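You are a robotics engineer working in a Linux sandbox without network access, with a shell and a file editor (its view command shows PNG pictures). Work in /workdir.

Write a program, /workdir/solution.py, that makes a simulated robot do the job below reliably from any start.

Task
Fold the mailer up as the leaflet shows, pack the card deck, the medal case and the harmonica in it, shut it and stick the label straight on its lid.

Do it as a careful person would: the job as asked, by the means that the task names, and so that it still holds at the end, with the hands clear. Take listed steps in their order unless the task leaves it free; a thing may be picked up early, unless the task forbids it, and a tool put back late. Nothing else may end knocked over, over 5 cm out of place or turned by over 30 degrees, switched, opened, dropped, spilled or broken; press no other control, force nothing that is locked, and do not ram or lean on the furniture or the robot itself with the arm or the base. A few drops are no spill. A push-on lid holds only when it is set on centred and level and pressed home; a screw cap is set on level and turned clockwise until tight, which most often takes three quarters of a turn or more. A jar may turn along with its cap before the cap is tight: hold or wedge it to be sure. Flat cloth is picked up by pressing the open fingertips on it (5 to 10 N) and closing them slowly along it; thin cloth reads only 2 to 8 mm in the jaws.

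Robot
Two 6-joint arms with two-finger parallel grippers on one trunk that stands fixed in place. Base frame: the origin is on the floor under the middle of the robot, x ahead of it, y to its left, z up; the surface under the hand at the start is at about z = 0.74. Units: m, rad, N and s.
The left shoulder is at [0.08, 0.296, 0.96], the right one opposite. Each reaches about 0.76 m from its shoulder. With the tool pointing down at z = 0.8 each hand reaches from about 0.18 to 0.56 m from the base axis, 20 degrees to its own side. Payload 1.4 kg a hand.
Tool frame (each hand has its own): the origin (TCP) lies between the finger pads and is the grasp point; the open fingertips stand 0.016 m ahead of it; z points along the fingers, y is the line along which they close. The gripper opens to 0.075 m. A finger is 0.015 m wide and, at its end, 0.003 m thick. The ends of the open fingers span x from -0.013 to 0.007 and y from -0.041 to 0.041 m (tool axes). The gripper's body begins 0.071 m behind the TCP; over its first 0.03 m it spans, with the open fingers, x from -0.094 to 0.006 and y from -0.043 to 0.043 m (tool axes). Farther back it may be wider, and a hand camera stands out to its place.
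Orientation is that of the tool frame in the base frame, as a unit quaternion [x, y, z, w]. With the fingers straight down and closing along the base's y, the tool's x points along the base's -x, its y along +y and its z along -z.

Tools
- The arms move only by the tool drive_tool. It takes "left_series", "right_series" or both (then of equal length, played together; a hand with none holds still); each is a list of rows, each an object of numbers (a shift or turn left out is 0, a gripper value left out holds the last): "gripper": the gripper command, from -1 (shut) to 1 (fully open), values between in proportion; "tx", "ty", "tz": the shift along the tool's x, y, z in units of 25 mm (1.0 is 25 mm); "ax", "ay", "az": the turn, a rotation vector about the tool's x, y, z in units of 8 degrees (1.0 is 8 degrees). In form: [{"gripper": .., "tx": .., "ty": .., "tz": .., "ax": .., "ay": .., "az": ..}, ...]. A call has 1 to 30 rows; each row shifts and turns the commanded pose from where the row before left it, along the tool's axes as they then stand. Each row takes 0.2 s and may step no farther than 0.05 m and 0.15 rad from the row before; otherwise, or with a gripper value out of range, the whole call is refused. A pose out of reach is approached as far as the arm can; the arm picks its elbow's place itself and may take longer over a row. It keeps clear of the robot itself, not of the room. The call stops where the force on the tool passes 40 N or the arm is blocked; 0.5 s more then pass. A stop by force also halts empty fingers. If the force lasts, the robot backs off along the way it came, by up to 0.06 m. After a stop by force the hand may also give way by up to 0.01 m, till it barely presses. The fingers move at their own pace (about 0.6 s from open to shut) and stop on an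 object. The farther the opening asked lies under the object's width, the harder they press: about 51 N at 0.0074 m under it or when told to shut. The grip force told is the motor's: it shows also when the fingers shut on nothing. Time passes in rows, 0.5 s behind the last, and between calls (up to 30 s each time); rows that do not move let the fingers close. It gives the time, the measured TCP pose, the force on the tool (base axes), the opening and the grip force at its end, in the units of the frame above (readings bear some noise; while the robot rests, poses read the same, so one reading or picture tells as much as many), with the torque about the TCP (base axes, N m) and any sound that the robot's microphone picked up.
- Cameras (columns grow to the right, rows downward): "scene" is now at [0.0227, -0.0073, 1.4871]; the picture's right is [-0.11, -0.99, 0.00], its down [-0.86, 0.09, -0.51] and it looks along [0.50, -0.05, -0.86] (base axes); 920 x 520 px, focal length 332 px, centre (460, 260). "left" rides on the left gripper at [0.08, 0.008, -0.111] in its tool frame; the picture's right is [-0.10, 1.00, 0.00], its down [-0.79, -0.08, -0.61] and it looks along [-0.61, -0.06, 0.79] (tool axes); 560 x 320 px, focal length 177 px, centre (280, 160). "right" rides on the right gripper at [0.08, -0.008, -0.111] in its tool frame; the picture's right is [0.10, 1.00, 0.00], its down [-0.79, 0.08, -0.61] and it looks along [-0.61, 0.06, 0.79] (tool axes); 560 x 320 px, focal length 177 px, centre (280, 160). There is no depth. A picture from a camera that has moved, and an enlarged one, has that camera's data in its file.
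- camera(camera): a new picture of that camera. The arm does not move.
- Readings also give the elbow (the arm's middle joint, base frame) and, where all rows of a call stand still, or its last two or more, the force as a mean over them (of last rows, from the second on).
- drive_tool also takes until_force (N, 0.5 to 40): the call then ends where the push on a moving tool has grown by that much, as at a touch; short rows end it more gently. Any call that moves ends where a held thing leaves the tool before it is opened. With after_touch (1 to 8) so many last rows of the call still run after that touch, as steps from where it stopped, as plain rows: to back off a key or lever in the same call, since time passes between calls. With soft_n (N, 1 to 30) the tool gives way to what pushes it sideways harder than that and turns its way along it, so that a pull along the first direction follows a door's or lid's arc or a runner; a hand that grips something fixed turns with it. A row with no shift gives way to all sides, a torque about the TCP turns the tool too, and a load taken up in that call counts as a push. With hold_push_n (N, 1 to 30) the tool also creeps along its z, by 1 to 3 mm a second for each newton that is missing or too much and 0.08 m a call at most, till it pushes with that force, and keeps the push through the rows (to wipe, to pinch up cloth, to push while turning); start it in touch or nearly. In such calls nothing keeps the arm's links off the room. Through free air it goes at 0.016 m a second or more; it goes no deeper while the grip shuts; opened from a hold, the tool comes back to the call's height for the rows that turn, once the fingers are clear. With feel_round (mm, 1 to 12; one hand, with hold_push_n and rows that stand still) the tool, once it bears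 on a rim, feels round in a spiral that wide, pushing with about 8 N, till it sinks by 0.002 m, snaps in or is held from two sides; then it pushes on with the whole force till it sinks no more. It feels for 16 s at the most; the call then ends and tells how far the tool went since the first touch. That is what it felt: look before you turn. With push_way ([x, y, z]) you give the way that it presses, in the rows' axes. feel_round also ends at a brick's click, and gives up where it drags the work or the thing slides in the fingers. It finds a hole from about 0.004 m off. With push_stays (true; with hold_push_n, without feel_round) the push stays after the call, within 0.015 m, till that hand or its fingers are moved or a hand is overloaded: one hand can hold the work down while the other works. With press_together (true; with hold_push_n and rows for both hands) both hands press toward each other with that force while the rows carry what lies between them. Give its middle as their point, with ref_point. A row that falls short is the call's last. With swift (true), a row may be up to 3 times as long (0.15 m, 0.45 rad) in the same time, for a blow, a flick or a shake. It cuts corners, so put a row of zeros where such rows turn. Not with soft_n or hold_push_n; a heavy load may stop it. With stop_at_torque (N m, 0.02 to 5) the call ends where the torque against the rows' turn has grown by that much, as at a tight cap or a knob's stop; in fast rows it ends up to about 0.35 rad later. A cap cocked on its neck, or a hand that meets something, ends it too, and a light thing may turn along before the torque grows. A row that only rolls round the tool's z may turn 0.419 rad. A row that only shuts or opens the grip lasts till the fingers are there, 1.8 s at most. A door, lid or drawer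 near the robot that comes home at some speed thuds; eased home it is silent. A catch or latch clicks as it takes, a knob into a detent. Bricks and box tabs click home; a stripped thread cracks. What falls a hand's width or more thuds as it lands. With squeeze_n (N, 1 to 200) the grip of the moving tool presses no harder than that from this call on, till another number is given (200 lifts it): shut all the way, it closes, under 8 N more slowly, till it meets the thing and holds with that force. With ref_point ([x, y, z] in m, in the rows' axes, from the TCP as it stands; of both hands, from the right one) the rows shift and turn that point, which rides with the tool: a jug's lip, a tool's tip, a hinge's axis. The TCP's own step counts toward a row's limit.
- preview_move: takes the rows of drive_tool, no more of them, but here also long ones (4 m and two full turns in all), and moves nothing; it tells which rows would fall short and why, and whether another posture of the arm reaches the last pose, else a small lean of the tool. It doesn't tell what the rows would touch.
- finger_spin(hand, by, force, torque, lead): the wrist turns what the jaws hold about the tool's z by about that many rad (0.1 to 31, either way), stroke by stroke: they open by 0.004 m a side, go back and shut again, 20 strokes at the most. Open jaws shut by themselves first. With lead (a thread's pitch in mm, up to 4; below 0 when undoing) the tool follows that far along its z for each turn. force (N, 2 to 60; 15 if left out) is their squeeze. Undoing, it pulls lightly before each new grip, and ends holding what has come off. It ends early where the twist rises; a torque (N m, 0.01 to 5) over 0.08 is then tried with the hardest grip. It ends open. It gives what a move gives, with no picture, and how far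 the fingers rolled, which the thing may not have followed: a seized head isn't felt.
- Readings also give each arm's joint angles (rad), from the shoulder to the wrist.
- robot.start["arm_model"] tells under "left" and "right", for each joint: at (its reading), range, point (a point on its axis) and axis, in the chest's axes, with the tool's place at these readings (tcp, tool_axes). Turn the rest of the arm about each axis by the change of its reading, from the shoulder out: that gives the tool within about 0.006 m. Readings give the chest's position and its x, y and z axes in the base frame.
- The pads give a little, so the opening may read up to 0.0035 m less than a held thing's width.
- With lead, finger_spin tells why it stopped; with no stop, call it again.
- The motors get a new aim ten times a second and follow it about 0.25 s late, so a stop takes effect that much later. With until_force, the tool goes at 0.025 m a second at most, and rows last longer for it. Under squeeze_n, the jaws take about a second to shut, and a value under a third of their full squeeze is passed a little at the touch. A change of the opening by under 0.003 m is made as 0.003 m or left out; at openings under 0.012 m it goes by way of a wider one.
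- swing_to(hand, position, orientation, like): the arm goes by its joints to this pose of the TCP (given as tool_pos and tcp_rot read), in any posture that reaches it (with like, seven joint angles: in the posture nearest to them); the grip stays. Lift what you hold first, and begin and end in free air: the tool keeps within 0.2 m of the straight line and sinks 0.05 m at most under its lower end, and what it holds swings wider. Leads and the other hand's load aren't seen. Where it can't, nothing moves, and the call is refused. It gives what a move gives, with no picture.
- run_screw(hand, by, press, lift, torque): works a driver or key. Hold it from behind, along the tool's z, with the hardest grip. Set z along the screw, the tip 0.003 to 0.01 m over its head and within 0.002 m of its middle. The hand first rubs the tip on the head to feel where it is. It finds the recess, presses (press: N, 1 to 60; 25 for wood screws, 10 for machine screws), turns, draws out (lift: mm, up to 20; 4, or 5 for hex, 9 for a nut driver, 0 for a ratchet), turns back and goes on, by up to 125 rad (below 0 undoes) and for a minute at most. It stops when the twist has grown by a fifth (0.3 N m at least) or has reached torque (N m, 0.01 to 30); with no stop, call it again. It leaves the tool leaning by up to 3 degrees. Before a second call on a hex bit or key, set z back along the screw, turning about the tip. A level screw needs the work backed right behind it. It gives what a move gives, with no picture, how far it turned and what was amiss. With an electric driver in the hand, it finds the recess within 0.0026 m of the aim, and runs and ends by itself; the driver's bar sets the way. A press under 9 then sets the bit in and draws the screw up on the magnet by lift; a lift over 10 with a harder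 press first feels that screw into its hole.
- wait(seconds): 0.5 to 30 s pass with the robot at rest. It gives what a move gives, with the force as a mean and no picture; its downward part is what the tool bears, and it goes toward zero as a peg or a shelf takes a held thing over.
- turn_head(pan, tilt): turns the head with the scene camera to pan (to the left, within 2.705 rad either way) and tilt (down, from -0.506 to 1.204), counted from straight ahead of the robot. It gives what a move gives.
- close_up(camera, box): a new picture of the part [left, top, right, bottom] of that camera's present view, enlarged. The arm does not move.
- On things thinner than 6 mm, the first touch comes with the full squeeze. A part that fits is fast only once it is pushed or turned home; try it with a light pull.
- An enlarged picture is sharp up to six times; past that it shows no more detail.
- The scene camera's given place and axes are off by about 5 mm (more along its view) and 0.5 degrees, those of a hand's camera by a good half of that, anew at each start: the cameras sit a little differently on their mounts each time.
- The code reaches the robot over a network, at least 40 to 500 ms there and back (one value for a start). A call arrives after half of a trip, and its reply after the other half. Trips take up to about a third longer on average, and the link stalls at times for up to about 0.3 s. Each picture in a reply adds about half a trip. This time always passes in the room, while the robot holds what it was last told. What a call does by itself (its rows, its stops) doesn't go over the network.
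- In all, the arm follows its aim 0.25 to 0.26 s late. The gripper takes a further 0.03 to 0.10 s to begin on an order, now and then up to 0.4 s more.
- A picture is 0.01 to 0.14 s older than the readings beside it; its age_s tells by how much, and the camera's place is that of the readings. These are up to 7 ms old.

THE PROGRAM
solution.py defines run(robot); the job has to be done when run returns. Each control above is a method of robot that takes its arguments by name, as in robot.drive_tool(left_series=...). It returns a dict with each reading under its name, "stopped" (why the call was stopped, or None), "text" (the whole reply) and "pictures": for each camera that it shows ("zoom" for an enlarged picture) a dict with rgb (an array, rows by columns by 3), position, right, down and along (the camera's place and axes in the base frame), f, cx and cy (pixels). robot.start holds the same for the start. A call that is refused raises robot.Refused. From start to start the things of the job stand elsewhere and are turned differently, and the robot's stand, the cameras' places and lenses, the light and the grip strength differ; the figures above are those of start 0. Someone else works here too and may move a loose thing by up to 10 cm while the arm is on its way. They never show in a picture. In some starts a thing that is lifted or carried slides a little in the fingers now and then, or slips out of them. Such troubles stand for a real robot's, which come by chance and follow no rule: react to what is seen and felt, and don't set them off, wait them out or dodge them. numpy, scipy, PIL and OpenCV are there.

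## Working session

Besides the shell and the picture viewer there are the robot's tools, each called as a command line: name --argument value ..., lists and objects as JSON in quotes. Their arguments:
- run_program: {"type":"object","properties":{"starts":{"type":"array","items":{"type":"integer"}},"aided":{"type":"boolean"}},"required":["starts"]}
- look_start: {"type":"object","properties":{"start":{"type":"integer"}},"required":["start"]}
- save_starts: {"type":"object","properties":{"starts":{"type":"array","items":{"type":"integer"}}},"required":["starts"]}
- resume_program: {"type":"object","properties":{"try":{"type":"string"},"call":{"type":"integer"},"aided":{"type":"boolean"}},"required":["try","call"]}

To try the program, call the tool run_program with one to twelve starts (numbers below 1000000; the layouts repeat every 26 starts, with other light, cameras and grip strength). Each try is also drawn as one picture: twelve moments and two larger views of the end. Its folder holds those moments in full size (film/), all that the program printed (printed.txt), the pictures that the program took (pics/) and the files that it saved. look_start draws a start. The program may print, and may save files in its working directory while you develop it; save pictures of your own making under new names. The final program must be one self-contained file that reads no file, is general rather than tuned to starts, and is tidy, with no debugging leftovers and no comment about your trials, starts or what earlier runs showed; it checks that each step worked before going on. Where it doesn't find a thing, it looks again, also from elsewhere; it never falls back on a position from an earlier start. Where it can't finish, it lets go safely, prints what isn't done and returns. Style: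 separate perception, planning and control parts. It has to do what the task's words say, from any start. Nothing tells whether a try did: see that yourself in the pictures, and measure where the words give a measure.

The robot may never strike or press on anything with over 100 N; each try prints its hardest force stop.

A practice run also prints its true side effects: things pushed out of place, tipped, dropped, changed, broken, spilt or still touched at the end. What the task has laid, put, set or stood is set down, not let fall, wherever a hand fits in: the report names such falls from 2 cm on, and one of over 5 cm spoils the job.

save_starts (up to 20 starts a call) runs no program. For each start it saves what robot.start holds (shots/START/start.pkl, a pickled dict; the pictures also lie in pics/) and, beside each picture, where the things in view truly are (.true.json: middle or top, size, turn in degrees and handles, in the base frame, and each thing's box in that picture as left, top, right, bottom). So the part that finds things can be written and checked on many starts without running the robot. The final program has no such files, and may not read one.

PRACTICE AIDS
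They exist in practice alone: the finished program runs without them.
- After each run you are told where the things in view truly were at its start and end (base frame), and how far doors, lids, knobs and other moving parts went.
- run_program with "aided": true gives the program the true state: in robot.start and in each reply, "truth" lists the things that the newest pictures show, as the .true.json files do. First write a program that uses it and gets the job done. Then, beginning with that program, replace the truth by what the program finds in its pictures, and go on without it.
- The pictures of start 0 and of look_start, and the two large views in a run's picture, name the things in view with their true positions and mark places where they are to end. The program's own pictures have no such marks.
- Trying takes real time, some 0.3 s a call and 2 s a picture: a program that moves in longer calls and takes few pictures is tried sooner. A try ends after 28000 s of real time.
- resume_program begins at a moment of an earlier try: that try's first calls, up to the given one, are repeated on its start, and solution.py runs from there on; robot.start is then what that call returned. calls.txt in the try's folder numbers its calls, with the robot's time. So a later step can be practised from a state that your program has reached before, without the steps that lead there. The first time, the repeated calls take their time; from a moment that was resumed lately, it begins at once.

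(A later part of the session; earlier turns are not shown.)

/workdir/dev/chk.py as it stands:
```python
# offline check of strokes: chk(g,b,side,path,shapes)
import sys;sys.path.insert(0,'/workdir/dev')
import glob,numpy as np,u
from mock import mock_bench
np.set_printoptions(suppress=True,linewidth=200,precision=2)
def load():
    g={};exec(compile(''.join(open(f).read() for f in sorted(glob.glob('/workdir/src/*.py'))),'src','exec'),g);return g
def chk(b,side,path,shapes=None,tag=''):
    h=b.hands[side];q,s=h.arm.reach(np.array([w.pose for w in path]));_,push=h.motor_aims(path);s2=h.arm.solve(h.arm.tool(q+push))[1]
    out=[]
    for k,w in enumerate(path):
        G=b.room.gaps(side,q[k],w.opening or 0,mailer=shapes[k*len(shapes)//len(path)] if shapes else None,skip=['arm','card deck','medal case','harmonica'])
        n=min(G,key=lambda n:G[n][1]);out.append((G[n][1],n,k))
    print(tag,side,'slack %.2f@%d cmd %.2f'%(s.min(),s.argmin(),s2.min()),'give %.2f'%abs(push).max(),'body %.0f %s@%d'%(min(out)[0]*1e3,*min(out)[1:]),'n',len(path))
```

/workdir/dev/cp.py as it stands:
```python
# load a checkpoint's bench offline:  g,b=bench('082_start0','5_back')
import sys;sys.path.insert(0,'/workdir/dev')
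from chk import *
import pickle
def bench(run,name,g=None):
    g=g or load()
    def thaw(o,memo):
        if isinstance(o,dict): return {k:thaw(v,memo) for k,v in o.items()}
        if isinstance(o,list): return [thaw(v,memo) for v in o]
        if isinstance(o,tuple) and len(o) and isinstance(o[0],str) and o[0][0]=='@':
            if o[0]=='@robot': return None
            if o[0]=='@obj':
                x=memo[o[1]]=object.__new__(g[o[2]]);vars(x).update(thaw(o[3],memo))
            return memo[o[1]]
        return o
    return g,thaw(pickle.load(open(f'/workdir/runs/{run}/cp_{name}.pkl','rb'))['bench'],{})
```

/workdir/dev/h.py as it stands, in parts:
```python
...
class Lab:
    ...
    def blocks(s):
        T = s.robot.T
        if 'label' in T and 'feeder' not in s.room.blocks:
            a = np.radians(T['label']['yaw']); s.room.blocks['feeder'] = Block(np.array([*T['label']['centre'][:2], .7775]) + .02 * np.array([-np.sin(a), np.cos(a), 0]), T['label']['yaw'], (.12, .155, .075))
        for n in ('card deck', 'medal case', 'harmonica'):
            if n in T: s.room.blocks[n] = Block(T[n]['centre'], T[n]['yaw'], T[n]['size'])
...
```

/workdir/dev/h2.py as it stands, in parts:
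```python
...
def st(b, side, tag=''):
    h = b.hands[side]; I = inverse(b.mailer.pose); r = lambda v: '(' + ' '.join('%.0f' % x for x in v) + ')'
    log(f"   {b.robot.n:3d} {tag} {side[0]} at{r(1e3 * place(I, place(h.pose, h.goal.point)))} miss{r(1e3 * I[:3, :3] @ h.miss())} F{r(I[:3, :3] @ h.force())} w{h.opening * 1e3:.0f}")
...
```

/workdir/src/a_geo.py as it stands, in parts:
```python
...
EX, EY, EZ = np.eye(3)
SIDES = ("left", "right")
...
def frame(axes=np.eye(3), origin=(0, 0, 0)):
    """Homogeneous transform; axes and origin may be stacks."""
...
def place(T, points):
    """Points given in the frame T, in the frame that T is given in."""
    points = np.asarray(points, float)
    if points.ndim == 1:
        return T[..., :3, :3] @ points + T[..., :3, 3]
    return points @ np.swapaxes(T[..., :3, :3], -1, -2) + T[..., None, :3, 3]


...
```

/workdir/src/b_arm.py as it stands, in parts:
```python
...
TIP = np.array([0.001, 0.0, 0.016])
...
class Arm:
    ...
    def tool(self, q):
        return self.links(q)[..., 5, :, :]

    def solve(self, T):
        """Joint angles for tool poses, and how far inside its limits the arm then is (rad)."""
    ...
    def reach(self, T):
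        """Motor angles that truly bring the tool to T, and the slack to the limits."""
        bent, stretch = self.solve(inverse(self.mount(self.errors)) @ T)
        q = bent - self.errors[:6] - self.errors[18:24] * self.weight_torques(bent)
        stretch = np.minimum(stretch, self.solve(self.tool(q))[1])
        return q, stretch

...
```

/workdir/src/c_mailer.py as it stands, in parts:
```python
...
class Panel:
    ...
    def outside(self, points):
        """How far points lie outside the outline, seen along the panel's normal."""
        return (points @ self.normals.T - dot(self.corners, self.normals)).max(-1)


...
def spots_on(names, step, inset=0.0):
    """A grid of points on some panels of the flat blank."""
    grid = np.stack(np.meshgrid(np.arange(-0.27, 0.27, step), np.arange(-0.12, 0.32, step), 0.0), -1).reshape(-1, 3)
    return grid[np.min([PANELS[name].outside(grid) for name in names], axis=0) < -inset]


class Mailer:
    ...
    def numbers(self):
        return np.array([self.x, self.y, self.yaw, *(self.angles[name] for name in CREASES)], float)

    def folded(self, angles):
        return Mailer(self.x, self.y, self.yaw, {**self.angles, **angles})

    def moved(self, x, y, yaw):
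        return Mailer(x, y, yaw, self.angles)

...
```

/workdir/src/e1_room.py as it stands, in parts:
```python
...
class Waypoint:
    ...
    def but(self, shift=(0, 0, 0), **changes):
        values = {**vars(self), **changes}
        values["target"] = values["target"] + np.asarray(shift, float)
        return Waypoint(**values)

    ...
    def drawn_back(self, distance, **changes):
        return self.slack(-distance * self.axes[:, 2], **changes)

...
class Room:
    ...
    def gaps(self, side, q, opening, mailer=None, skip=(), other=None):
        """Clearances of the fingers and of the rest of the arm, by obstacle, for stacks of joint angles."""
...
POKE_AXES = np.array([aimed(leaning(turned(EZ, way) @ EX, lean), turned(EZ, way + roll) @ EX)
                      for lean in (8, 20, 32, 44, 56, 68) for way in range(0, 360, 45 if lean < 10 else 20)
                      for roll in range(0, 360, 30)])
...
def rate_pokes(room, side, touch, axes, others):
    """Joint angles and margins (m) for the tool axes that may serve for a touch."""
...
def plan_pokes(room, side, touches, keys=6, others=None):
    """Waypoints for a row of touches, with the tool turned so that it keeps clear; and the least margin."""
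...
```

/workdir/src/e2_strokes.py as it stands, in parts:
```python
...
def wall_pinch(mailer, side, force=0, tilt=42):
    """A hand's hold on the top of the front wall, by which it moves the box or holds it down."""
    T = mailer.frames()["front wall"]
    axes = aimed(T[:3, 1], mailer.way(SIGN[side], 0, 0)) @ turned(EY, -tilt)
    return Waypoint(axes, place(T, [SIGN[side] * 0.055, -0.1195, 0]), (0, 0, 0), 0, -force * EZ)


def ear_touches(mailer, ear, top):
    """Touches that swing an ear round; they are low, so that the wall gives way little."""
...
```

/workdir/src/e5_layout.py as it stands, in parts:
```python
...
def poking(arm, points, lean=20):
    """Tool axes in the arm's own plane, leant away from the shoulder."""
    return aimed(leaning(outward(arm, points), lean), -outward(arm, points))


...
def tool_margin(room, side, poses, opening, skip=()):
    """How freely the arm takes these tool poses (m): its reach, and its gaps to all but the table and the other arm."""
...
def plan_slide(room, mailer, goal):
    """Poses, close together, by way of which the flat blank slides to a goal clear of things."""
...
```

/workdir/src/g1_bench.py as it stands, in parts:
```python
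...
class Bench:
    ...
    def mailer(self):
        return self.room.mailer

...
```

```bash
cd /workdir && grep -B3 -m1 "STOP.*blocked" runs/077_start16/log.txt | cut -c1-160; grep -B3 -m1 "STOP.*blocked" runs/077_start7/log.txt | cut -c1-160; sed -n 200,295p src/e5_layout.py | head -30; cat > dev/q27.py <<'E'
from cp import *
g=load();globals().update(g)
_,b=bench('082_start4','4',g);room=b.room;stages=plan_slide(room,b.mailer,b.stations['walls']);print([np.round(s.numbers()[:3],2) for s in stages][::3])
lying = stages[0].lying(); spots = spots_on(lying, 0.045, 0.014)
tracks = place(np.array([stage.pose for stage in stages]), spots).swapaxes(0, 1)
for side, hand in room.hands.items():
    axes = poking(hand.arm, tracks); poses = frame(axes, tracks - axes @ TIP)
    M=tool_margin(room, side, poses, 0, ["mailer"]);O=room.table.outside(tracks)
    free=(M>.015)&(O<-.015);L=np.cumprod(free,1).sum(1)-1
    print(side,len(stages),[(tuple(np.round(tracks[i,0,:2],2)),L[i]) for i in np.flatnonzero(L>=0)])
    print([(tuple(np.round(tracks[i,0,:2],2)),round(M[i,0]*1e3)) for i in np.argsort(-tracks[:,0,1])[:8]])
print(room.table.corners)
E
cd dev && python3 q27.py 2>&1 | sed 's/np.float64//g; s/np.int64//g' | cut -c1-1200
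```

```text
   TEXT 249 left hand out of reach, approached as far as the arm can: row 10 (row 10: the arm would meet the robot's body; short by 0.022 m and 0.07 rad)
   TEXT 250 stops so far: 1
   TEXT 250 stopped (left hand): the arm was blocked (hand on something outside); the commanded pose is now the measured one
   STOP 250 stopped (left hand): the arm was blocked (hand on something outside); the commanded pose is now the measured one
   TEXT 223 left hand out of reach, approached as far as the arm can: row 13 (row 13: the arm would meet the robot's body; short by 0.02 m and 0.07 rad)
   TEXT 224 stops so far: 1
   TEXT 224 stopped (left hand): the arm was blocked (hand on the robot's body); the commanded pose is now the measured one
   STOP 224 stopped (left hand): the arm was blocked (hand on the robot's body); the commanded pose is now the measured one
            return {"left": tracks[i, :last[i, j] + 1], "right": tracks[j, :last[i, j] + 1]}
    return None


class Ground:
    """A map of how far each spot of the table is from some points."""

    STEP, CORNER = 0.005, np.array([-0.2, -1.0])

    def __init__(self, points):
        free = np.ones((300, 400), np.uint8)
        free[self.cells(points)] = 0
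        self.map = cv2.distanceTransform(free, cv2.DIST_L2, 5) * self.STEP

    def cells(self, points):
        return tuple(np.moveaxis(np.clip((points[..., :2] - self.CORNER) / self.STEP, 0, [299, 399]).astype(int), -1, 0))

    def gap(self, poses, size):
        """How far an item of this size at these poses is from the points."""
        body = np.array([(x, y, 0) for x in np.linspace(-0.5, 0.5, 5) for y in (-0.5, 0, 0.5)]) * size
        return self.map[self.cells(place(poses, body))].min(-1)


def ground_under(mailer):
    return Ground(np.concatenate([place(T, spots_on([name], 0.005)) for name, T in mailer.frames().items()]))


STEEP = 36


[array([   0.27,   -0.22, -108.46]), array([  0.28,  -0.19, -99.25]), array([  0.3 ,  -0.16, -90.04]), array([  0.32,  -0.13, -80.83]), array([  0.34,  -0.1 , -71.63]), array([  0.36,  -0.07, -62.43]), array([  0.38,  -0.04, -53.24]), array([  0.4 ,  -0.01, -44.06])]
left 23 [(((0.35), (-0.01)), (3)), (((0.32), (-0.1)), (5)), (((0.29), (-0.19)), (22))]
[(((0.31), (-0.0)), 5), (((0.35), (-0.01)), 20), (((0.28), (-0.09)), -5), (((0.32), (-0.1)), 20), (((0.21), (-0.16)), -44), (((0.49), (-0.16)), -68), (((0.25), (-0.17)), -17), (((0.29), (-0.19)), 16)]
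right 23 [(((0.35), (-0.01)), (6)), (((0.38), (-0.21)), (21)), (((0.37), (-0.26)), (21)), (((0.42), (-0.23)), (17)), (((0.41), (-0.27)), (17)), (((0.39), (-0.31)), (17)), (((0.49), (-0.16)), (10)), (((0.47), (-0.24)), (13)), (((0.45), (-0.28)), (14)), (((0.44), (-0.33)), (14)), (((0.55), (-0.27)), (6)), (((0.54), (-0.31)), (7)), (((0.52), (-0.36)), (7))]
[(((0.31), (-0.0)), 5), (((0.35), (-0.01)), 20), (((0.28), (-0.09)), -30), (((0.32), (-0.1)), -1), (((0.21), (-0.16)), -48), (((0.49), (-0.16)), 20), (((0.25), (-0.17)), -48), (((0.29), (-0.19)), -37)]
[[ 0.93  0.52  0.  ]
 [ 0.92  0.53  0.  ]
 [ 0.7   0.54  0.  ]
 [ 0.17  0.54  0.  ]
 [ 0.17  0.53  0.  ]
 [ 0.15 -0.73  0.  ]
 [ 0.16 -0.74  0.  ]
 [ 0.17 -0.75  0.  ]
 [ 0.75 -0.75  0.  ]
 [ 0.9  -0.75  0.  ]
 [ 0.93 -0.75  0.  ]]
```

```bash
cd /workdir && dev/lg 82_start8 "== 4" "SETBACK" 120 | grep -vE "drag_along"| head -30;  dev/lg 82_start8 "== 6" "SETBACK 384" 150 | grep -vE "LOOK (34[5-9]|35|37|38)" | head -50
```

```text
== 4 lay the blank ready
  measure_blank 68 0.438 0.099 128.0 w0.01
  plan_drag  13/35 span 0.28 to (0.46 0.05 68.35)
  measure_blank 81 0.467 0.041 110.6 w0.01
  plan_drag  3/45 span 0.27 to (0.46 0.06 120.27)
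  measure_blank 94 0.464 0.052 116.2 w0.01
  plan_drag  8/43 span 0.20 to (0.43 0.09 150.14)
  measure_blank 107 0.438 0.092 134.7 w0.01
  plan_drag  4/38 span 0.32 to (0.45 0.08 120.14)
  measure_blank 120 0.450 0.084 124.4 w0.01
  plan_drag  18/35 span 0.27 to (0.46 0.05 42.44)
  measure_blank 134 0.449 0.061 68.6 w0.01
  plan_drag  10/25 span 0.30 to (0.44 0.04 26.70)
  measure_blank 147 0.444 0.038 36.3 w0.01
  plan_drag  11/17 span 0.32 to (0.42 0.03 -12.92)
  measure_blank 160 0.399 0.047 20.3 w0.01
  plan_drag  10/15 span 0.32 to (0.41 0.04 -18.74)
  measure_blank 173 0.381 0.057 9.1 w0.02
  plan_drag  12/12 span 0.28 to (0.41 0.05 -41.00)
  SETBACK 183 the blank cannot be dragged into place < _run_code <module> lay_blank
== 6 fold the right side
  LOOK 300 0.410 0.041 -40.1 e-5,-6,-1.1 w0.02 FW=83 BW=82(83)
   303 pinch r at(54 -66 60) miss(1 0 0) F(-0 0 -1) w2
   304 slide_box r at(27 -101 61) miss(-0 -2 -0) F(0 -0 -0) w2
   305 let_go r at(53 -59 61) miss(1 -1 0) F(0 -0 -0) w29
   306 let_go r at(74 -61 106) miss(1 -0 -0) F(0 0 1) w29
   307 let_go r at(73 -61 106) miss(0 -0 -0) F(-0 0 -0) w44
   308 let_go r at(95 -61 151) miss(0 -1 -0) F(-0 -0 0) w44
  LOOK 310 0.427 0.002 -89.0 e-5,-5,-1.0 w0.01 FW=83 BW=76
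   313 pinch l at(-54 -66 60) miss(-1 -0 0) F(-0 -0 -0) w2
   314 slide_box l at(-53 -63 60) miss(-0 1 0) F(-0 -0 1) w2
   315 hold_box_at l at(-57 -62 58) miss(2 0 2) F(1 -0 -15) w2
  LOOK 316 0.424 0.000 -90.2 e-5,-5,-1.2 w0.02 FW=88(88) LID=3(0)
  plan_pokes  right m-6
   319 fold_ear r at(100 85 41) miss(-38 -51 -21) F(-14 5 -12) w0
   321 fold_ear r at(139 24 66) miss(1 1 1) F(1 -1 1) w0
  LOOK 323 0.421 0.005 -90.7 e-5,-8,-0.7 w0.08 BW=75(83) RBE=45(-1) RLW=1(7)
  plan_pokes  right m15
   326 fold_ear r at(61 41 23) miss(0 -7 -3) F(-1 0 -1) w0
   328 fold_ear r at(127 9 61) miss(0 -0 -1) F(1 -0 0) w0
  LOOK 330 0.421 0.007 -90.5 e-5,-6,-0.5 w0.03 BW=74(75) RBE=78(-2) RLW=3(7)
  plan_pokes  right m11
   333 fold_ear r at(61 -36 13) miss(0 5 2) F(-1 -1 -0) w0
   335 fold_ear r at(137 -40 62) miss(-0 -1 -1) F(-0 0 0) w0
  LOOK 337 0.422 0.007 -90.0 e-5,-6,-1.0 w0.03 BW=74(75) RFE=89(88) RBE=78(-2)
   340 pinch r at(103 39 62) miss(-0 -1 -1) F(-0 1 -1) w0
  SETBACK 340 the jaws have missed the card < fold_side straighten_back_wall pinch
   341 let_go l at(-56 -60 60) miss(0 -0 -2) F(0 0 -0) w18
   342 let_go l at(-90 -61 95) miss(0 -0 0) F(-1 -0 2) w18
   343 let_go r at(103 40 63) miss(-0 -0 -0) F(-0 0 -1) w15
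   344 let_go r at(108 23 108) miss(0 -1 1) F(0 -0 0) w15
   359 pinch l at(-54 -64 61) miss(-1 -1 -1) F(1 0 -1) w2
   360 slide_box l at(-48 -58 61) miss(1 0 -0) F(0 -0 -0) w2
   361 hold_box_at l at(-58 -61 59) miss(3 -0 1) F(1 0 -16) w2
  LOOK 362 0.425 0.002 -89.6 e-5,-5,-0.6 w0.05 FW=88(88) LID=3(-0)
   365 pinch r at(104 47 63) miss(0 1 0) F(-0 0 -1) w0
  SETBACK 365 the jaws have missed the card < fold_side straighten_back_wall pinch
   366 let_go l at(-57 -61 58) miss(0 1 1) F(-0 -0 0) w18
   367 let_go l at(-90 -59 97) miss(0 -2 -0) F(-1 -1 2) w18
   368 let_go r at(103 46 63) miss(0 1 1) F(-0 0 -1) w15
   369 let_go r at(110 37 112) miss(0 1 0) F(0 0 1) w15
   384 pinch l at(-54 -86 53) miss(-1 0 1) F(-0 -0 0) w0
  SETBACK 384 the jaws have missed the card < fold_side hold_box_at slide_box pinch
```

```bash
cd /workdir && for s in 0 1 6 9 10 11 13 14 16 21; do echo -n "$s: "; dev/lg 82_start$s "== 4" "== 5" 120 | grep -E "measure_blank|plan_drag" | awk '/measure/{printf "[%s %s %s] ",$3,$4,$5} /plan_drag/{printf "%s→%s %s %s ",$2,$6,$7,$8}'; echo; done; dev/lg 82_start8 "== 4" "measure_blank 94" 120 | grep drag_along; python3 - <<'E'
import cv2,numpy as np
d='runs/082_start8/'
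ims=[cv2.resize(cv2.imread(d+f),(700,396)) for f in ('ov_323_0.jpg','ov_323_1.jpg','ov_330_0.jpg','ov_330_1.jpg')]
cv2.imwrite('dev/t.png',np.vstack([np.hstack(ims[:2]),np.hstack(ims[2:])]))
E
```

```text
0: [0.502 0.155 -164.1] 10/26→(0.46 0.13 -119.68) [0.465 0.146 -139.3] 11/22→(0.43 0.12 -92.10) [0.492 0.153 -118.6] 13/18→(0.45 0.10 -65.18) [0.438 0.117 -87.2] 9/11→(0.44 0.10 -49.39) [0.427 0.114 -63.6] 6/6→(0.44 0.09 -41.00) [0.450 0.105 -50.6] 4/4→(0.44 0.09 -41.00) [0.448 0.095 -42.7] 
1: [0.399 -0.011 -50.3] 4/4→(0.41 0.00 -41.00) [0.412 0.001 -41.9] 
6: [0.431 0.118 -140.8] 11/22→(0.40 0.03 -93.58) [0.405 0.062 -106.0] 16/16→(0.41 0.00 -41.00) [0.366 0.052 -86.1] 14/14→(0.41 0.00 -41.00) [0.371 -0.010 -56.5] 5/5→(0.41 0.00 -41.00) [0.404 0.001 -44.8] 
9: [0.383 0.078 -127.0] 8/19→(0.38 0.05 -92.17) [0.382 0.060 -99.1] 14/14→(0.41 0.00 -41.00) [0.396 0.039 -71.7] 8/8→(0.41 0.00 -41.00) [0.415 0.020 -50.2] 4/4→(0.41 0.00 -41.00) [0.414 0.006 -41.7] 
10: [0.319 0.135 -115.8] 17/18→(0.40 0.12 -45.55) [0.382 0.141 -91.3] 14/14→(0.41 0.12 -41.00) [0.413 0.134 -57.1] 11/11→(0.41 0.12 -41.00) [0.423 0.131 -46.7] 4/4→(0.41 0.12 -41.00) [0.418 0.125 -42.9] 
11: [0.394 0.032 -57.7] 6/6→(0.41 0.00 -41.00) [0.404 0.009 -45.1] 
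13: [0.410 0.126 -144.1] 11/23→(0.37 0.07 -95.76) [0.371 0.089 -104.7] 16/16→(0.41 0.02 -41.00) [0.422 0.057 -67.3] 14/14→(0.41 0.02 -41.00) [0.426 0.038 -53.7] 11/11→(0.41 0.02 -41.00) [0.417 0.034 -45.8] 3/3→(0.41 0.02 -41.00) [0.415 0.021 -41.4] 
14: [0.388 -0.006 -110.9] 17/17→(0.41 0.00 -41.00) [0.391 0.025 -64.5] 7/7→(0.41 0.00 -41.00) [0.401 0.009 -45.7] 
16: [0.416 -0.083 19.0] 15/15→(0.41 0.00 -41.00) [0.425 -0.026 -22.0] 7/7→(0.41 0.00 -41.00) [0.416 -0.004 -34.9] 3/3→(0.41 0.00 -41.00) [0.415 0.001 -39.3] 
21: [0.468 0.096 -48.4] 15/15→(0.41 0.05 -41.00) [0.427 0.058 -42.9] 13/13→(0.41 0.05 -41.00) [0.423 0.049 -42.1] 
    76 drag_along l at(45 -73 -0) miss(-0 -2 0) F(-0 -0 -9) w0
    76 drag_along r at(-223 16 -2) miss(-2 -1 2) F(0 -0 -9) w0
    77 drag_along l at(-90 -64 -0) miss(0 -2 0) F(-4 2 -10) w0
    77 drag_along r at(-149 212 -3) miss(0 1 3) F(3 4 -4) w0
    78 drag_along l at(-89 -65 38) miss(-0 -0 2) F(0 0 1) w0
    78 drag_along r at(-149 213 39) miss(0 0 1) F(0 0 1) w0
    89 drag_along l at(135 17 -0) miss(0 -2 0) F(-0 -0 -9) w0
    89 drag_along r at(-134 -28 -2) miss(-1 -2 2) F(0 0 -8) w0
    90 drag_along l at(147 37 0) miss(-0 -1 -0) F(2 4 -8) w0
    90 drag_along r at(-109 -51 -2) miss(-3 -4 2) F(3 -3 -7) w0
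    91 drag_along l at(146 36 40) miss(0 -1 0) F(0 0 2) w0
    91 drag_along r at(-111 -54 39) miss(-1 -0 1) F(0 0 1) w0
```

View /workdir/dev/t.png

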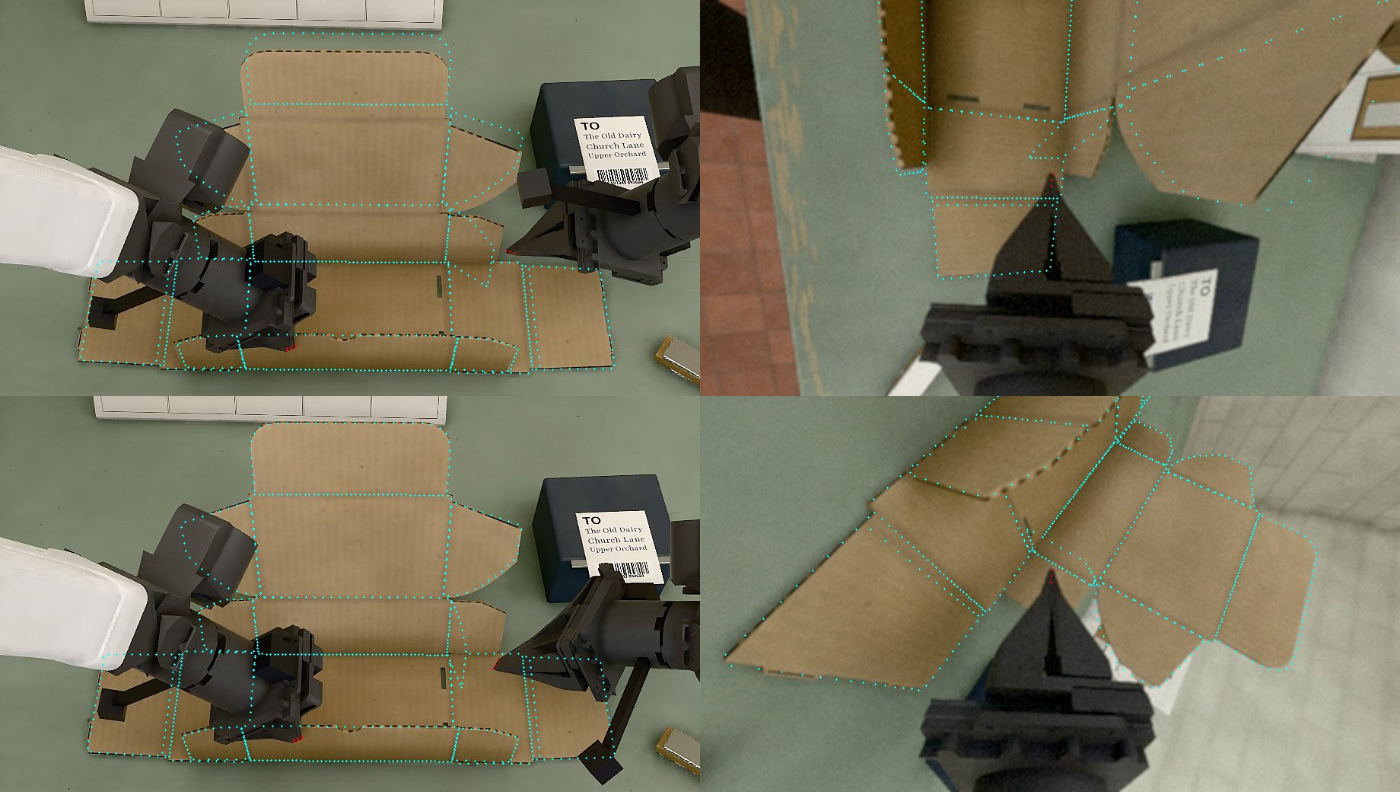

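```bash
cd /workdir && cat src/d2_track.py; sed -n 125,150p src/e2_strokes.py
```

```text
# ======================================================================
# Perception: the shape of the mailer
# ======================================================================

PANEL_CORNERS = np.array([panel.corners[np.minimum(np.arange(8), len(panel.corners) - 1)] for panel in PANELS.values()])


def lineage(name):
    return [name] + lineage(PANELS[name].parent) if name else []


FINE_SPREAD = np.array([0.004, 0.004, 2.5] + [6] * len(CREASES))
LEAST = np.array([-np.inf] * 3 + [{None: 0, "base": -3}.get(PANELS[name].parent, -45) for name in CREASES])
CARRIES = np.array([[crease in lineage(name) for crease in CREASES] for name in PANELS])


def stacked_frames(numbers):
    return np.stack(list(Mailer.of(numbers).frames().values()), -3)


def nearness(frames, eye, rays):
    """For rays from the eye, one over the multiple of the ray at which it first meets the card; else 0."""
    corners = place(frames, PANEL_CORNERS) - eye
    heights = dot(corners[..., 0, :], frames[..., :3, 2])[..., None] + 1e-9
    sides = np.cross(corners, np.roll(corners, -1, -2)) * np.sign(heights)[..., None]
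    planes = np.concatenate([(frames[..., :3, 2] / heights)[..., None, :], sides], -2).swapaxes(-2, -3)
    planes = planes.reshape(*planes.shape[:-3], -1, 3).astype(np.float32)
    values = planes @ np.swapaxes(rays, -1, -2).astype(np.float32)
    values = values.reshape(*values.shape[:-2], 9, len(PANELS), -1)
    return np.where(values[..., 1:, :, :].min(-3) >= 0, values[..., 0, :, :], 0).max(-2)


class Evidence:
    """What one view says about the mailer: where edges run, and where card or table shows."""

    def __init__(self, view, middle):
        self.view = view
        millimetre = float(view.scale(middle)) / 1000
        blur = max(0.8 * millimetre, 0.8)
        known = view.known(max(2.5 * millimetre, 2.5))
        tensor = 0
        for image, gain in ((view.light, 1.0), (view.cardness, 0.4)):
            smooth = cv2.GaussianBlur(image, (0, 0), blur) * gain * 2.5 * blur
            dx, dy = (cv2.Sobel(smooth, cv2.CV_32F, *order) / 8 for order in ((1, 0), (0, 1)))
            tensor = tensor + np.dstack([dx * dx, dx * dy, dy * dy]) * known[..., None]
        self.sharp = np.dstack([cv2.GaussianBlur(tensor, (0, 0), blur), known])
        capped = tensor / (1 + (tensor[..., :1] + tensor[..., 2:]) / 0.04)
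        self.soft = np.dstack([cv2.GaussianBlur(capped, (0, 0), 3 * blur) * 2, known])
        self.cell = max(round(7 * millimetre), 4)
        step = max(round(10 * millimetre), 8)
        rows, columns = np.nonzero((view.card | view.table)[::step, ::step] & (known[::step, ::step] > 0))
        rays = view.rays(np.c_[columns, rows] * float(step))
        near = np.linalg.norm(np.cross(unit(rays), middle - view.eye), axis=1) < 0.33
        self.rays, self.is_card = rays[near], view.card[rows * step, columns * step][near]

    def rims(self, frames):
        """The rims' points, the ways across them, how much each one counts and how well its flutes show."""
        T = frames[..., RIM.panel, :3, :]
        points, along, out = ((T[..., :3] @ v[..., None])[..., 0] for v in (RIM.points, RIM.along, RIM.out))
        points, normal = points + T[..., 3], T[..., 2]
        toward = unit(self.view.eye - points)
        face_only = (dot(out, toward) < 0) | ~RIM.cut
        points = points + normal * (face_only * np.sign(dot(normal, toward)) * CARD / 2)[..., None]
        rays = points - self.view.eye
        seen = nearness(frames, self.view.eye, rays) < 1 + 0.004 / np.linalg.norm(rays, axis=-1)
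        across = np.cross(along, toward)
        weights = np.linalg.norm(across, axis=-1) * seen * np.where(RIM.cut, 1, 0.5) * RIM.plain
        return points, unit(across), weights, np.where(face_only, 0, np.clip(3 * dot(out, toward), 0, 1))

    def contrast(self, tensor, points, across):
        """The step in brightness or colour across the rims, and whether the picture tells."""
        n = unit(self.view.pixels(points + 0.001 * across) - self.view.pixels(points))
        xx, xy, yy, known = np.moveaxis(self.view.sample(tensor, points), -1, 0)
        return np.sqrt(np.maximum(xx * n[..., 0] ** 2 + 2 * xy * n[..., 0] * n[..., 1] + yy * n[..., 1] ** 2, 0)), known

    def wrong_pixels(self, frames):
        return np.sum((nearness(frames, self.view.eye, self.rays) > 0) != self.is_card, axis=-1)

    def score(self, frames, tensor):
        """How well each of a stack of shapes explains the view; a bit of an edge earns its credit only once."""
        points, across, weights, fluted = self.rims(frames)
        step, known = self.contrast(tensor, points, across)
        merit = weights * known * (0.8 + 0.7 * fluted) * (np.tanh(step / (0.13 + 0.17 * fluted)) - 0.4)
        cells = (np.clip(self.view.pixels(points), 0, self.view.size) // self.cell).astype(int)
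        credit = np.zeros((len(frames), *(self.view.size // self.cell + 1)))
        np.maximum.at(credit, (np.arange(len(frames))[:, None], cells[..., 0], cells[..., 1]), merit)
        return credit.sum((1, 2)) + np.minimum(merit, 0).sum(1) - self.wrong_pixels(frames)

    def edges(self, mailer, frames, reach):
        """Rates of the rims' places by the mailer's numbers, how far off the edges lie, and their weights."""
        points, across, weights, _ = self.rims(frames)
        keep = weights > 0.1
        points, across, weights = points[keep], across[keep], weights[keep]
        offsets = np.linspace(-reach, reach, 21)
        step, known = self.contrast(self.sharp, points[:, None] + offsets[:, None] * across[:, None], across[:, None])
        misses, heights = peaks(step, offsets)
        axes = np.array([EZ] + [T[:3, :3] @ PANELS[name].axis for name, T in zip(CREASES, frames)])
        pivots = np.array([mailer.pose[:3, 3]] + [place(T, PANELS[name].hinge) for name, T in zip(CREASES, frames)])
        turns = dot(np.cross(axes, points[:, None] - pivots), across[:, None]) * np.radians(1)
        turns[:, 1:] *= CARRIES[RIM.panel[keep]]
        return np.c_[across[:, :2], turns], misses, weights * known[:, 10] * np.clip((heights - 0.04) / 0.1, 0, 1)


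def settle(evidence, numbers, expected, spread):
    """Pull the mailer's rims onto the nearest edges."""
    for reach in (0.009, 0.007, 0.005, 0.004, 0.003, 0.003):
        found = [e.edges(Mailer.of(numbers), stacked_frames(numbers), reach) for e in evidence]
        rates, misses, weights = (np.concatenate(column) for column in zip(*found))
        change, _ = robust_step(rates, misses, weights / 0.002 ** 2, reach / 3, expected - numbers, spread)
        numbers = np.maximum(numbers + change, LEAST)
    return numbers


def fit_mailer(views, mailer, spread):
    """The shape near an expected one that best explains the views, and the share of the card that it gets wrong in the first."""
    evidence = [Evidence(view, mailer.point(0, 0, 0.04)) for view in views]
    expected = mailer.numbers()
    random = np.random.default_rng(0)

    def scores(numbers, kind):
        frames = stacked_frames(numbers)
        penalty = np.sum(np.log1p(((numbers - expected) / spread) ** 2), axis=-1)
        return sum(e.score(frames, getattr(e, kind)) for e in evidence) - 1.5 * penalty

    def distinct(pool, count):
        kept = []
        for numbers in pool:
            if len(kept) < count and all(np.any(np.abs(numbers - other) > FINE_SPREAD) for other in kept):
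                kept.append(numbers)
        return np.array(kept)

    loose = spread > FINE_SPREAD
    best = expected[None]
    for turn in range(6 if loose.any() else 0):
        parents = best[(len(best) * random.random(40 + 20 * loose.sum()) ** 2).astype(int)]
        fresh = expected + spread * random.normal(size=parents.shape)
        nudged = parents + spread * random.normal(size=parents.shape) * 0.6 ** turn / 2
        redraw = random.random(parents.shape) < (1.3 / loose.sum() if turn else 1)
        pool = np.maximum(np.r_[best, np.where(loose, np.where(redraw, fresh, nudged), parents)], LEAST)
        best = distinct(pool[np.argsort(-scores(pool, "soft"))], 8)
    fits = np.array([settle(evidence, numbers, expected, spread) for numbers in distinct([expected, *best], 7)])
    numbers = fits[np.argmax(scores(fits, "sharp"))]
    return Mailer.of(numbers), evidence[0].wrong_pixels(stacked_frames(numbers)) / max(1, evidence[0].is_card.sum())
        T = shape.frames()[ear]
        force = 1.7 * np.clip((angle - start + 5) / 25, 0, 1) * (T[:3, 2] + EZ * np.interp(angle, [50, 90, 130], [0.3, 0, -0.2]))
        touches.append(Touch(place(T, spot), T[:3, 2], force, shape if touches else mailer))
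    return touches


def ear_pinch(mailer, side, wall, angle, opening):
    """A hold on the top of a back ear, by which the back wall is drawn upright."""
    ear = side + " back ear"
    T = mailer.folded({"back wall": wall, ear: angle}).frames()[ear]
    axes = aimed(-T[:3, 1], T[:3, 0] * SIGN[side]) @ turned(EY, -36)
    return Waypoint(axes, place(T, [SIGN[side] * 0.132, 0.113, 0]), (0, 0, 0), opening)


def rolled(mailer, side, outer, top, total):
    return mailer.folded(dict(zip((side + part for part in ROLL), (outer, top, total - outer - top))))


def roll_angle(mailer, side):
    """How far the side's three creases are folded in all."""
    return sum(mailer.angles[side + part] for part in ROLL)


def side_roll(mailer, side):
    """One finger lifts the side by its edge and leads it over the ears.
```

```bash
cd /workdir && for s in 1 6 8 9 11 13 14 16 21; do echo -n "$s: "; dev/lg 82_start$s "== 6" "== 8" 120 | grep -E "plan_pokes|RBE=|LBE=|straighten" | awk '/plan_pokes/{printf "%s%s ",substr($2,1,1),$3} /LOOK/{for(i=1;i<=NF;i++) if($i~/^BW=/) printf "[%s] ",$i} /straighten/{printf "STR "}' | cut -c1-250; echo; done; dev/lg 82_start10 "== 6" "SETBACK" 130 | grep -v let_go; grep plan_stations runs/082_start{8,10,16}/log.txt
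```

```text
1: rm15 [BW=75(76)] rm12 STR STR [BW=80(81)] STR lm8 [BW=87] lm8 [BW=86] 

6: rm15 [BW=74(76)] rm8 STR STR [BW=80(81)] STR lm7 [BW=87] lm9 [BW=87] 

8: rm-6 [BW=75(83)] rm15 [BW=74(75)] rm11 [BW=74(75)] STR [BW=67] [BW=67] [BW=67] [BW=67] STR [BW=58] [BW=58] [BW=58] [BW=58] [BW=59] [BW=58] [BW=58] [BW=58] [BW=58] [BW=58] [BW=58] [BW=58] [BW=59] [BW=58] [BW=58] 

9: [BW=82] [BW=81] [BW=81] [BW=80] rm9 [BW=75(77)] rm11 STR STR [BW=80(81)] STR lm7 [BW=87] lm7 [BW=86] 

11: rm9 [BW=83(83)] rm10 [BW=77(78)] rm12 STR STR [BW=81(81)] STR lm7 [BW=88] lm9 [BW=87] 

13: rm15 [BW=74(75)] rm6 STR STR [BW=80(81)] STR lm7 [BW=87] lm8 [BW=87] 

14: rm9 [BW=75(76)] rm12 STR STR [BW=81(80)] STR lm5 [BW=87] lm8 [BW=86] 

16: rm7 [BW=76] [BW=76] [BW=76] [BW=76] [BW=75] rm7 [BW=75] [BW=75] [BW=75] [BW=75] [BW=75] rm7 [BW=74] [BW=75] [BW=75] [BW=75] [BW=75] rm7 [BW=75] [BW=75] [BW=75] [BW=75] [BW=75] rm7 

21: rm11 [BW=74(75)] rm13 STR STR [BW=80(81)] STR lm8 [BW=87] lm9 [BW=87] 

== 6 fold the right side
  LOOK 205 0.415 0.123 -42.4 e+4,-6,+0.6 w0.05 FW=84 BW=81(83) LID=4(0) TF=-3(0)
   208 pinch r at(54 -65 59) miss(1 0 1) F(-0 -0 -0) w2
   209 slide_box r at(-30 -30 60) miss(-2 -2 0) F(-0 0 -1) w2
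  LOOK 215 0.444 0.163 -100.0 e+5,-6,+0.0 w0.04 FW=82(83) BW=78 LID=4(0)
   218 pinch r at(54 -68 61) miss(1 0 -1) F(0 0 -0) w2
   219 slide_box r at(53 -64 62) miss(0 -1 -2) F(-0 -0 -0) w2
  LOOK 225 0.443 0.164 -100.1 e+5,-6,-0.1 w0.05 FW=82(83) BW=77 LID=4(0)
   228 pinch r at(55 -67 61) miss(-0 -1 -1) F(-1 0 -1) w2
   229 slide_box r at(55 -62 62) miss(-0 -2 -1) F(-1 -0 -0) w2
  SETBACK 231 the box cannot be held < fold_side hold_box_at
runs/082_start8/log.txt:  plan_stations  (0.41 0.05 -41.00) (0.42 0.00 -90.00) (0.42 0.00 -90.00) (0.42 0.00 -95.00)
runs/082_start10/log.txt:  plan_stations  (0.41 0.12 -41.00) (0.44 0.17 -100.00) (0.42 0.00 -90.00) (0.42 0.00 -95.00)
runs/082_start16/log.txt:  plan_stations  (0.41 0.00 -41.00) (0.42 0.03 -90.00) (0.42 0.00 -90.00) (0.41 0.00 -95.00)
```

```bash
cd /workdir/dev && cat > q28.py <<'E'
from cp import *
g=load();globals().update(g)
_,b=bench('082_start10','6',g);room=b.room
m=b.mailer.moved(.443,.164,-100).folded({'front wall':88});room.mailer=m
print({k:(v.centre[:2],round(v.yaw)) for k,v in room.blocks.items()})
for tilt in (42,25,5):
  for hand in SIDES:
    w=wall_pinch(m,hand,tilt=tilt)
    for p in (w,w.drawn_back(.05)):
        q,s=b.hands[hand].arm.reach(p.pose);print(tilt,hand,'%.2f'%s,q,{k:(round(1e3*float(a)),round(1e3*float(c))) for k,(a,c) in room.gaps(hand,q,.03,skip=['arm',"front wall", "left front ear", "right front ear"]).items() if min(a,c)<.02})
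for s in (8,16):
    _,b=bench(f'082_start{s}','6',g);room=b.room;st=b.stations['right'];print(s,room.blocks['feeder'].centre,st.numbers()[:3])
    for dx,dy,dyaw,bw in ((0,0,0,83),(0,0,0,75),(-.015,0,0,75),(0,.03,0,75),(0,.03,0,83),(0,-.015,0,75),(0,0,-10,75),(0,0,10,75)):
        room.mailer=m=b.mailer.moved(st.x+dx,st.y+dy,st.yaw+dyaw).folded({'front wall':88,'back wall':bw})
        w=wall_pinch(m,'left');h=b.hands['left'];h.q=h.aim=h.arm.reach(w.pose)[0];h.command=h.arm.tool(h.q);h.opening=.002
        path,mg=plan_pokes(room,'right',ear_touches(m,'right back ear',142));H=b.hands['right']
        print(' ',dx,dy,dyaw,bw,'m%.0f'%(mg*1e3),path[0].axes[:,2],'slack',H.arm.reach(np.array([path[0].pose,path[0].drawn_back(.03).but(.01*EZ).pose]))[1])
E
python3 q28.py | sed 's/array//g' | cut -c1-260
```

```text
{'leaflet': (([0.82, 0.  ]), 0), 'left end': (([0.5 , 0.86]), 0), 'right end': (([ 0.5 , -0.71]), 0), 'feeder': (([ 0.49, -0.21]), -108), 'harmonica': (([ 0.35, -0.24]), 101), 'card deck': (([0.24, 0.46]), 85), 'medal case': (([0.52, 0.48]), -18)}
42 left 0.18 [-0.04  0.57  1.9   0.89  0.85 -1.88] {}
42 left 0.05 [-0.13  0.54  1.79  1.12  0.87 -2.01] {}
42 right 1.20 [-0.86  0.76  1.62  0.12  1.9   0.44] {}
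42 right 1.18 [-0.83  0.59  1.75  0.18  1.93  0.47] {}
25 left 0.38 [ 0.1   0.47  1.98  0.76  1.13 -1.68] {}
25 left 0.31 [ 0.04  0.39  1.89  0.96  1.13 -1.75] {}
25 right 0.79 [-0.91  0.93  1.18  0.66  1.75  0.47] {}
25 right 0.80 [-0.9   0.79  1.25  0.73  1.76  0.48] {}
5 left 0.57 [ 0.28  0.46  1.99  0.71  1.48 -1.49] {}
5 left 0.55 [ 0.27  0.35  1.91  0.89  1.48 -1.51] {}
5 right -0.34 [-0.96  1.41  0.24  1.44  1.59  0.45] {'body': (146, 11)}
5 right -0.43 [-0.96  1.31  0.24  1.54  1.59  0.45] {}
8 [ 0.59 -0.25  0.78] [  0.42   0.   -90.  ]
  0 0 0 83 m-5 [-0.26  0.22 -0.94] slack [0.14 0.11]
  0 0 0 75 m-7 [-0.26  0.22 -0.94] slack [0.14 0.1 ]
  -0.015 0 0 75 m-5 [-0.26  0.22 -0.94] slack [0.13 0.15]
  0 0.03 0 75 m-11 [-0.14 -0.   -0.99] slack [ 0.12 -0.02]
  0 0.03 0 83 m-9 [-0.1   0.1  -0.99] slack [0.21 0.1 ]
  0 -0.015 0 75 m-10 [-0.26  0.22 -0.94] slack [0.17 0.1 ]
  0 0 -10 75 m-5 [-0.26  0.22 -0.94] slack [0.15 0.17]
  0 0 10 75 m-13 [-0.14 -0.   -0.99] slack [0.18 0.04]
16 [ 0.38 -0.37  0.78] [  0.42   0.03 -90.  ]
  0 0 0 83 m10 [-0.26  0.46 -0.85] slack [ 0.13 -0.05]
  0 0 0 75 m8 [-0.26  0.46 -0.85] slack [ 0.12 -0.07]
  -0.015 0 0 75 m8 [-0.26  0.46 -0.85] slack [0.23 0.08]
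  0 0.03 0 75 m8 [-0.26  0.46 -0.85] slack [ 0.12 -0.06]
  0 0.03 0 83 m11 [-0.26  0.46 -0.85] slack [ 0.14 -0.04]
  0 -0.015 0 75 m8 [-0.26  0.46 -0.85] slack [ 0.11 -0.08]
  0 0 -10 75 m6 [-0.26  0.46 -0.85] slack [0.28 0.14]Traceback (most recent call last):
  File "/workdir/dev/q28.py", line 17, in <module>
    print(' ',dx,dy,dyaw,bw,'m%.0f'%(mg*1e3),path[0].axes[:,2],'slack',H.arm.reach(np.array([path[0].pose,path[0].drawn_back(.03).but(.01*EZ).pose]))[1])
                                             ~~~~^^^
TypeError: 'NoneType' object is not subscriptable
```

```bash
cd /workdir/dev && cat > q29.py <<'E'
from cp import *
import time
g=load();globals().update(g)
_,b=bench('082_start8','6',g);room=b.room;st=b.stations['right'];print(room.blocks['feeder'].size)
def setup(dx,dy,dyaw,bw=76):
    room.mailer=m=b.mailer.moved(st.x+dx,st.y+dy,st.yaw+dyaw).folded({'front wall':88,'back wall':bw})
    w=wall_pinch(m,'left');h=b.hands['left'];h.q=h.aim=h.arm.reach(w.pose)[0];h.command=h.arm.tool(h.q);h.opening=.002
    return m
m=setup(0,0,0);T=ear_touches(m,'right back ear',142)
for k in (0,4,8,11):
    t=time.time();axes,q,mg=rate_pokes(room,'right',T[k],POKE_AXES,None);o=np.argsort(-mg)[:4];print(k,'%.2fs'%(time.time()-t))
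    for i in o: print('   m%.0f'%(mg[i]*1e3),axes[i][:,2],axes[i][:,0],'slack %.2f'%b.hands['right'].arm.solve(b.hands['right'].arm.tool(q[i]))[1],{k2:(round(1e3*float(a)),round(1e3*float(c))) for k2,(a,c) in room.gaps('right',q[i],0,mailer=T[k].mailer).items() if min(a,c)<.015})
for dyaw in (-20,-10,0,10):
  for dx in (-.045,-.03,-.015,0):
    print(dyaw,dx,[round(1e3*np.r_[rate_pokes(room,'right',ear_touches(setup(dx,dy,dyaw),'right back ear',142)[0],POKE_AXES,None)[2],-.099].max()) for dy in (-.03,0,.03,.06,.09,.12)])
E
python3 q29.py | cut -c1-200
```

```text
[0.12 0.12 0.07]
0 0.02s
   m-6 [-0.26  0.22 -0.94] [0.22 0.96 0.16] slack 0.14 {'feeder': (-6, -6), 'table': (11, 69), 'mailer': (2, -4)}
   m-13 [-0.14  0.   -0.99] [-0.49  0.87  0.07] slack 0.23 {'feeder': (-13, 11), 'table': (11, 86), 'mailer': (1, -9)}
   m-14 [-0.1  -0.1  -0.99] [-0.71  0.71  0.  ] slack 0.10 {'feeder': (1, 22), 'table': (12, 91), 'mailer': (1, -14)}
   m-15 [-0.14  0.   -0.99] [ 0.  1. -0.] slack 0.23 {'feeder': (-1, 16), 'table': (12, 91), 'mailer': (-6, -15)}
4 0.06s
   m13 [ 0.09  0.52 -0.85] [0.15 0.84 0.53] slack 0.21 {'table': (15, 44), 'mailer': (-2, 23)}
   m9 [ 0.06  0.34 -0.94] [0.16 0.93 0.34] slack 0.15 {'mailer': (-4, 17)}
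   m5 [ 0.06  0.34 -0.94] [-0.38  0.88  0.29] slack 0.70 {'feeder': (8, 5), 'mailer': (-3, 6)}
   m5 [ 0.12  0.68 -0.72] [ 0.52 -0.66 -0.54] slack 0.28 {'feeder': (49, 12), 'mailer': (-5, 27)}
8 0.11s
   m17 [ 0.41  0.72 -0.56] [-0.87  0.5  -0.  ] slack 0.74 {'mailer': (1, 32)}
   m16 [ 0.41  0.72 -0.56] [-0.91  0.33 -0.25] slack 0.75 {'mailer': (1, 37)}
   m16 [ 0.64  0.53 -0.56] [-0.64  0.77 -0.  ] slack 0.59 {'mailer': (0, 33)}
   m15 [ 0.64  0.53 -0.56] [-0.74  0.62 -0.25] slack 0.65 {'mailer': (0, 32)}
11 0.12s
   m21 [ 0.41  0.72 -0.56] [-0.87  0.5  -0.  ] slack 0.77 {'mailer': (1, 33)}
   m20 [ 0.41  0.72 -0.56] [-0.91  0.33 -0.25] slack 0.78 {'mailer': (1, 29)}
   m19 [ 0.35  0.6  -0.72] [-0.66  0.7   0.27] slack 0.84 {'mailer': (1, 33)}
   m19 [ 0.09  0.52 -0.85] [-0.43  0.79  0.44] slack 0.70 {'mailer': (1, 22)}
-20 -0.045 [21, 21, 21, 21, 26, 26]
-20 -0.03 [9, 9, 19, 21, 26, 26]
-20 -0.015 [9, 9, 12, 20, 22, 25]
-20 0 [8, 2, 6, 18, 22, 24]
-10 -0.045 [8, 8, 18, 21, 21, 23]
-10 -0.03 [6, 6, 8, 19, 20, 23]
-10 -0.015 [2, 3, 6, 16, 19, 23]
-10 0 [-4, -5, 5, 13, 19, 23]
0 -0.045 [6, 5, 9, 13, 17, 8]
0 -0.03 [-4, -4, -2, -2, 8, 8]
0 -0.015 [-4, -4, -9, -9, 8, 8]
0 0 [-11, -6, -9, -11, 8, 8]
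10 -0.045 [-2, -2, -11, -11, 6, 6]
10 -0.03 [-6, -6, -11, -14, 6, 6]
10 -0.015 [-14, -8, -14, -14, -99, -99]
10 0 [-14, -14, -26, -99, -99, -99]
```

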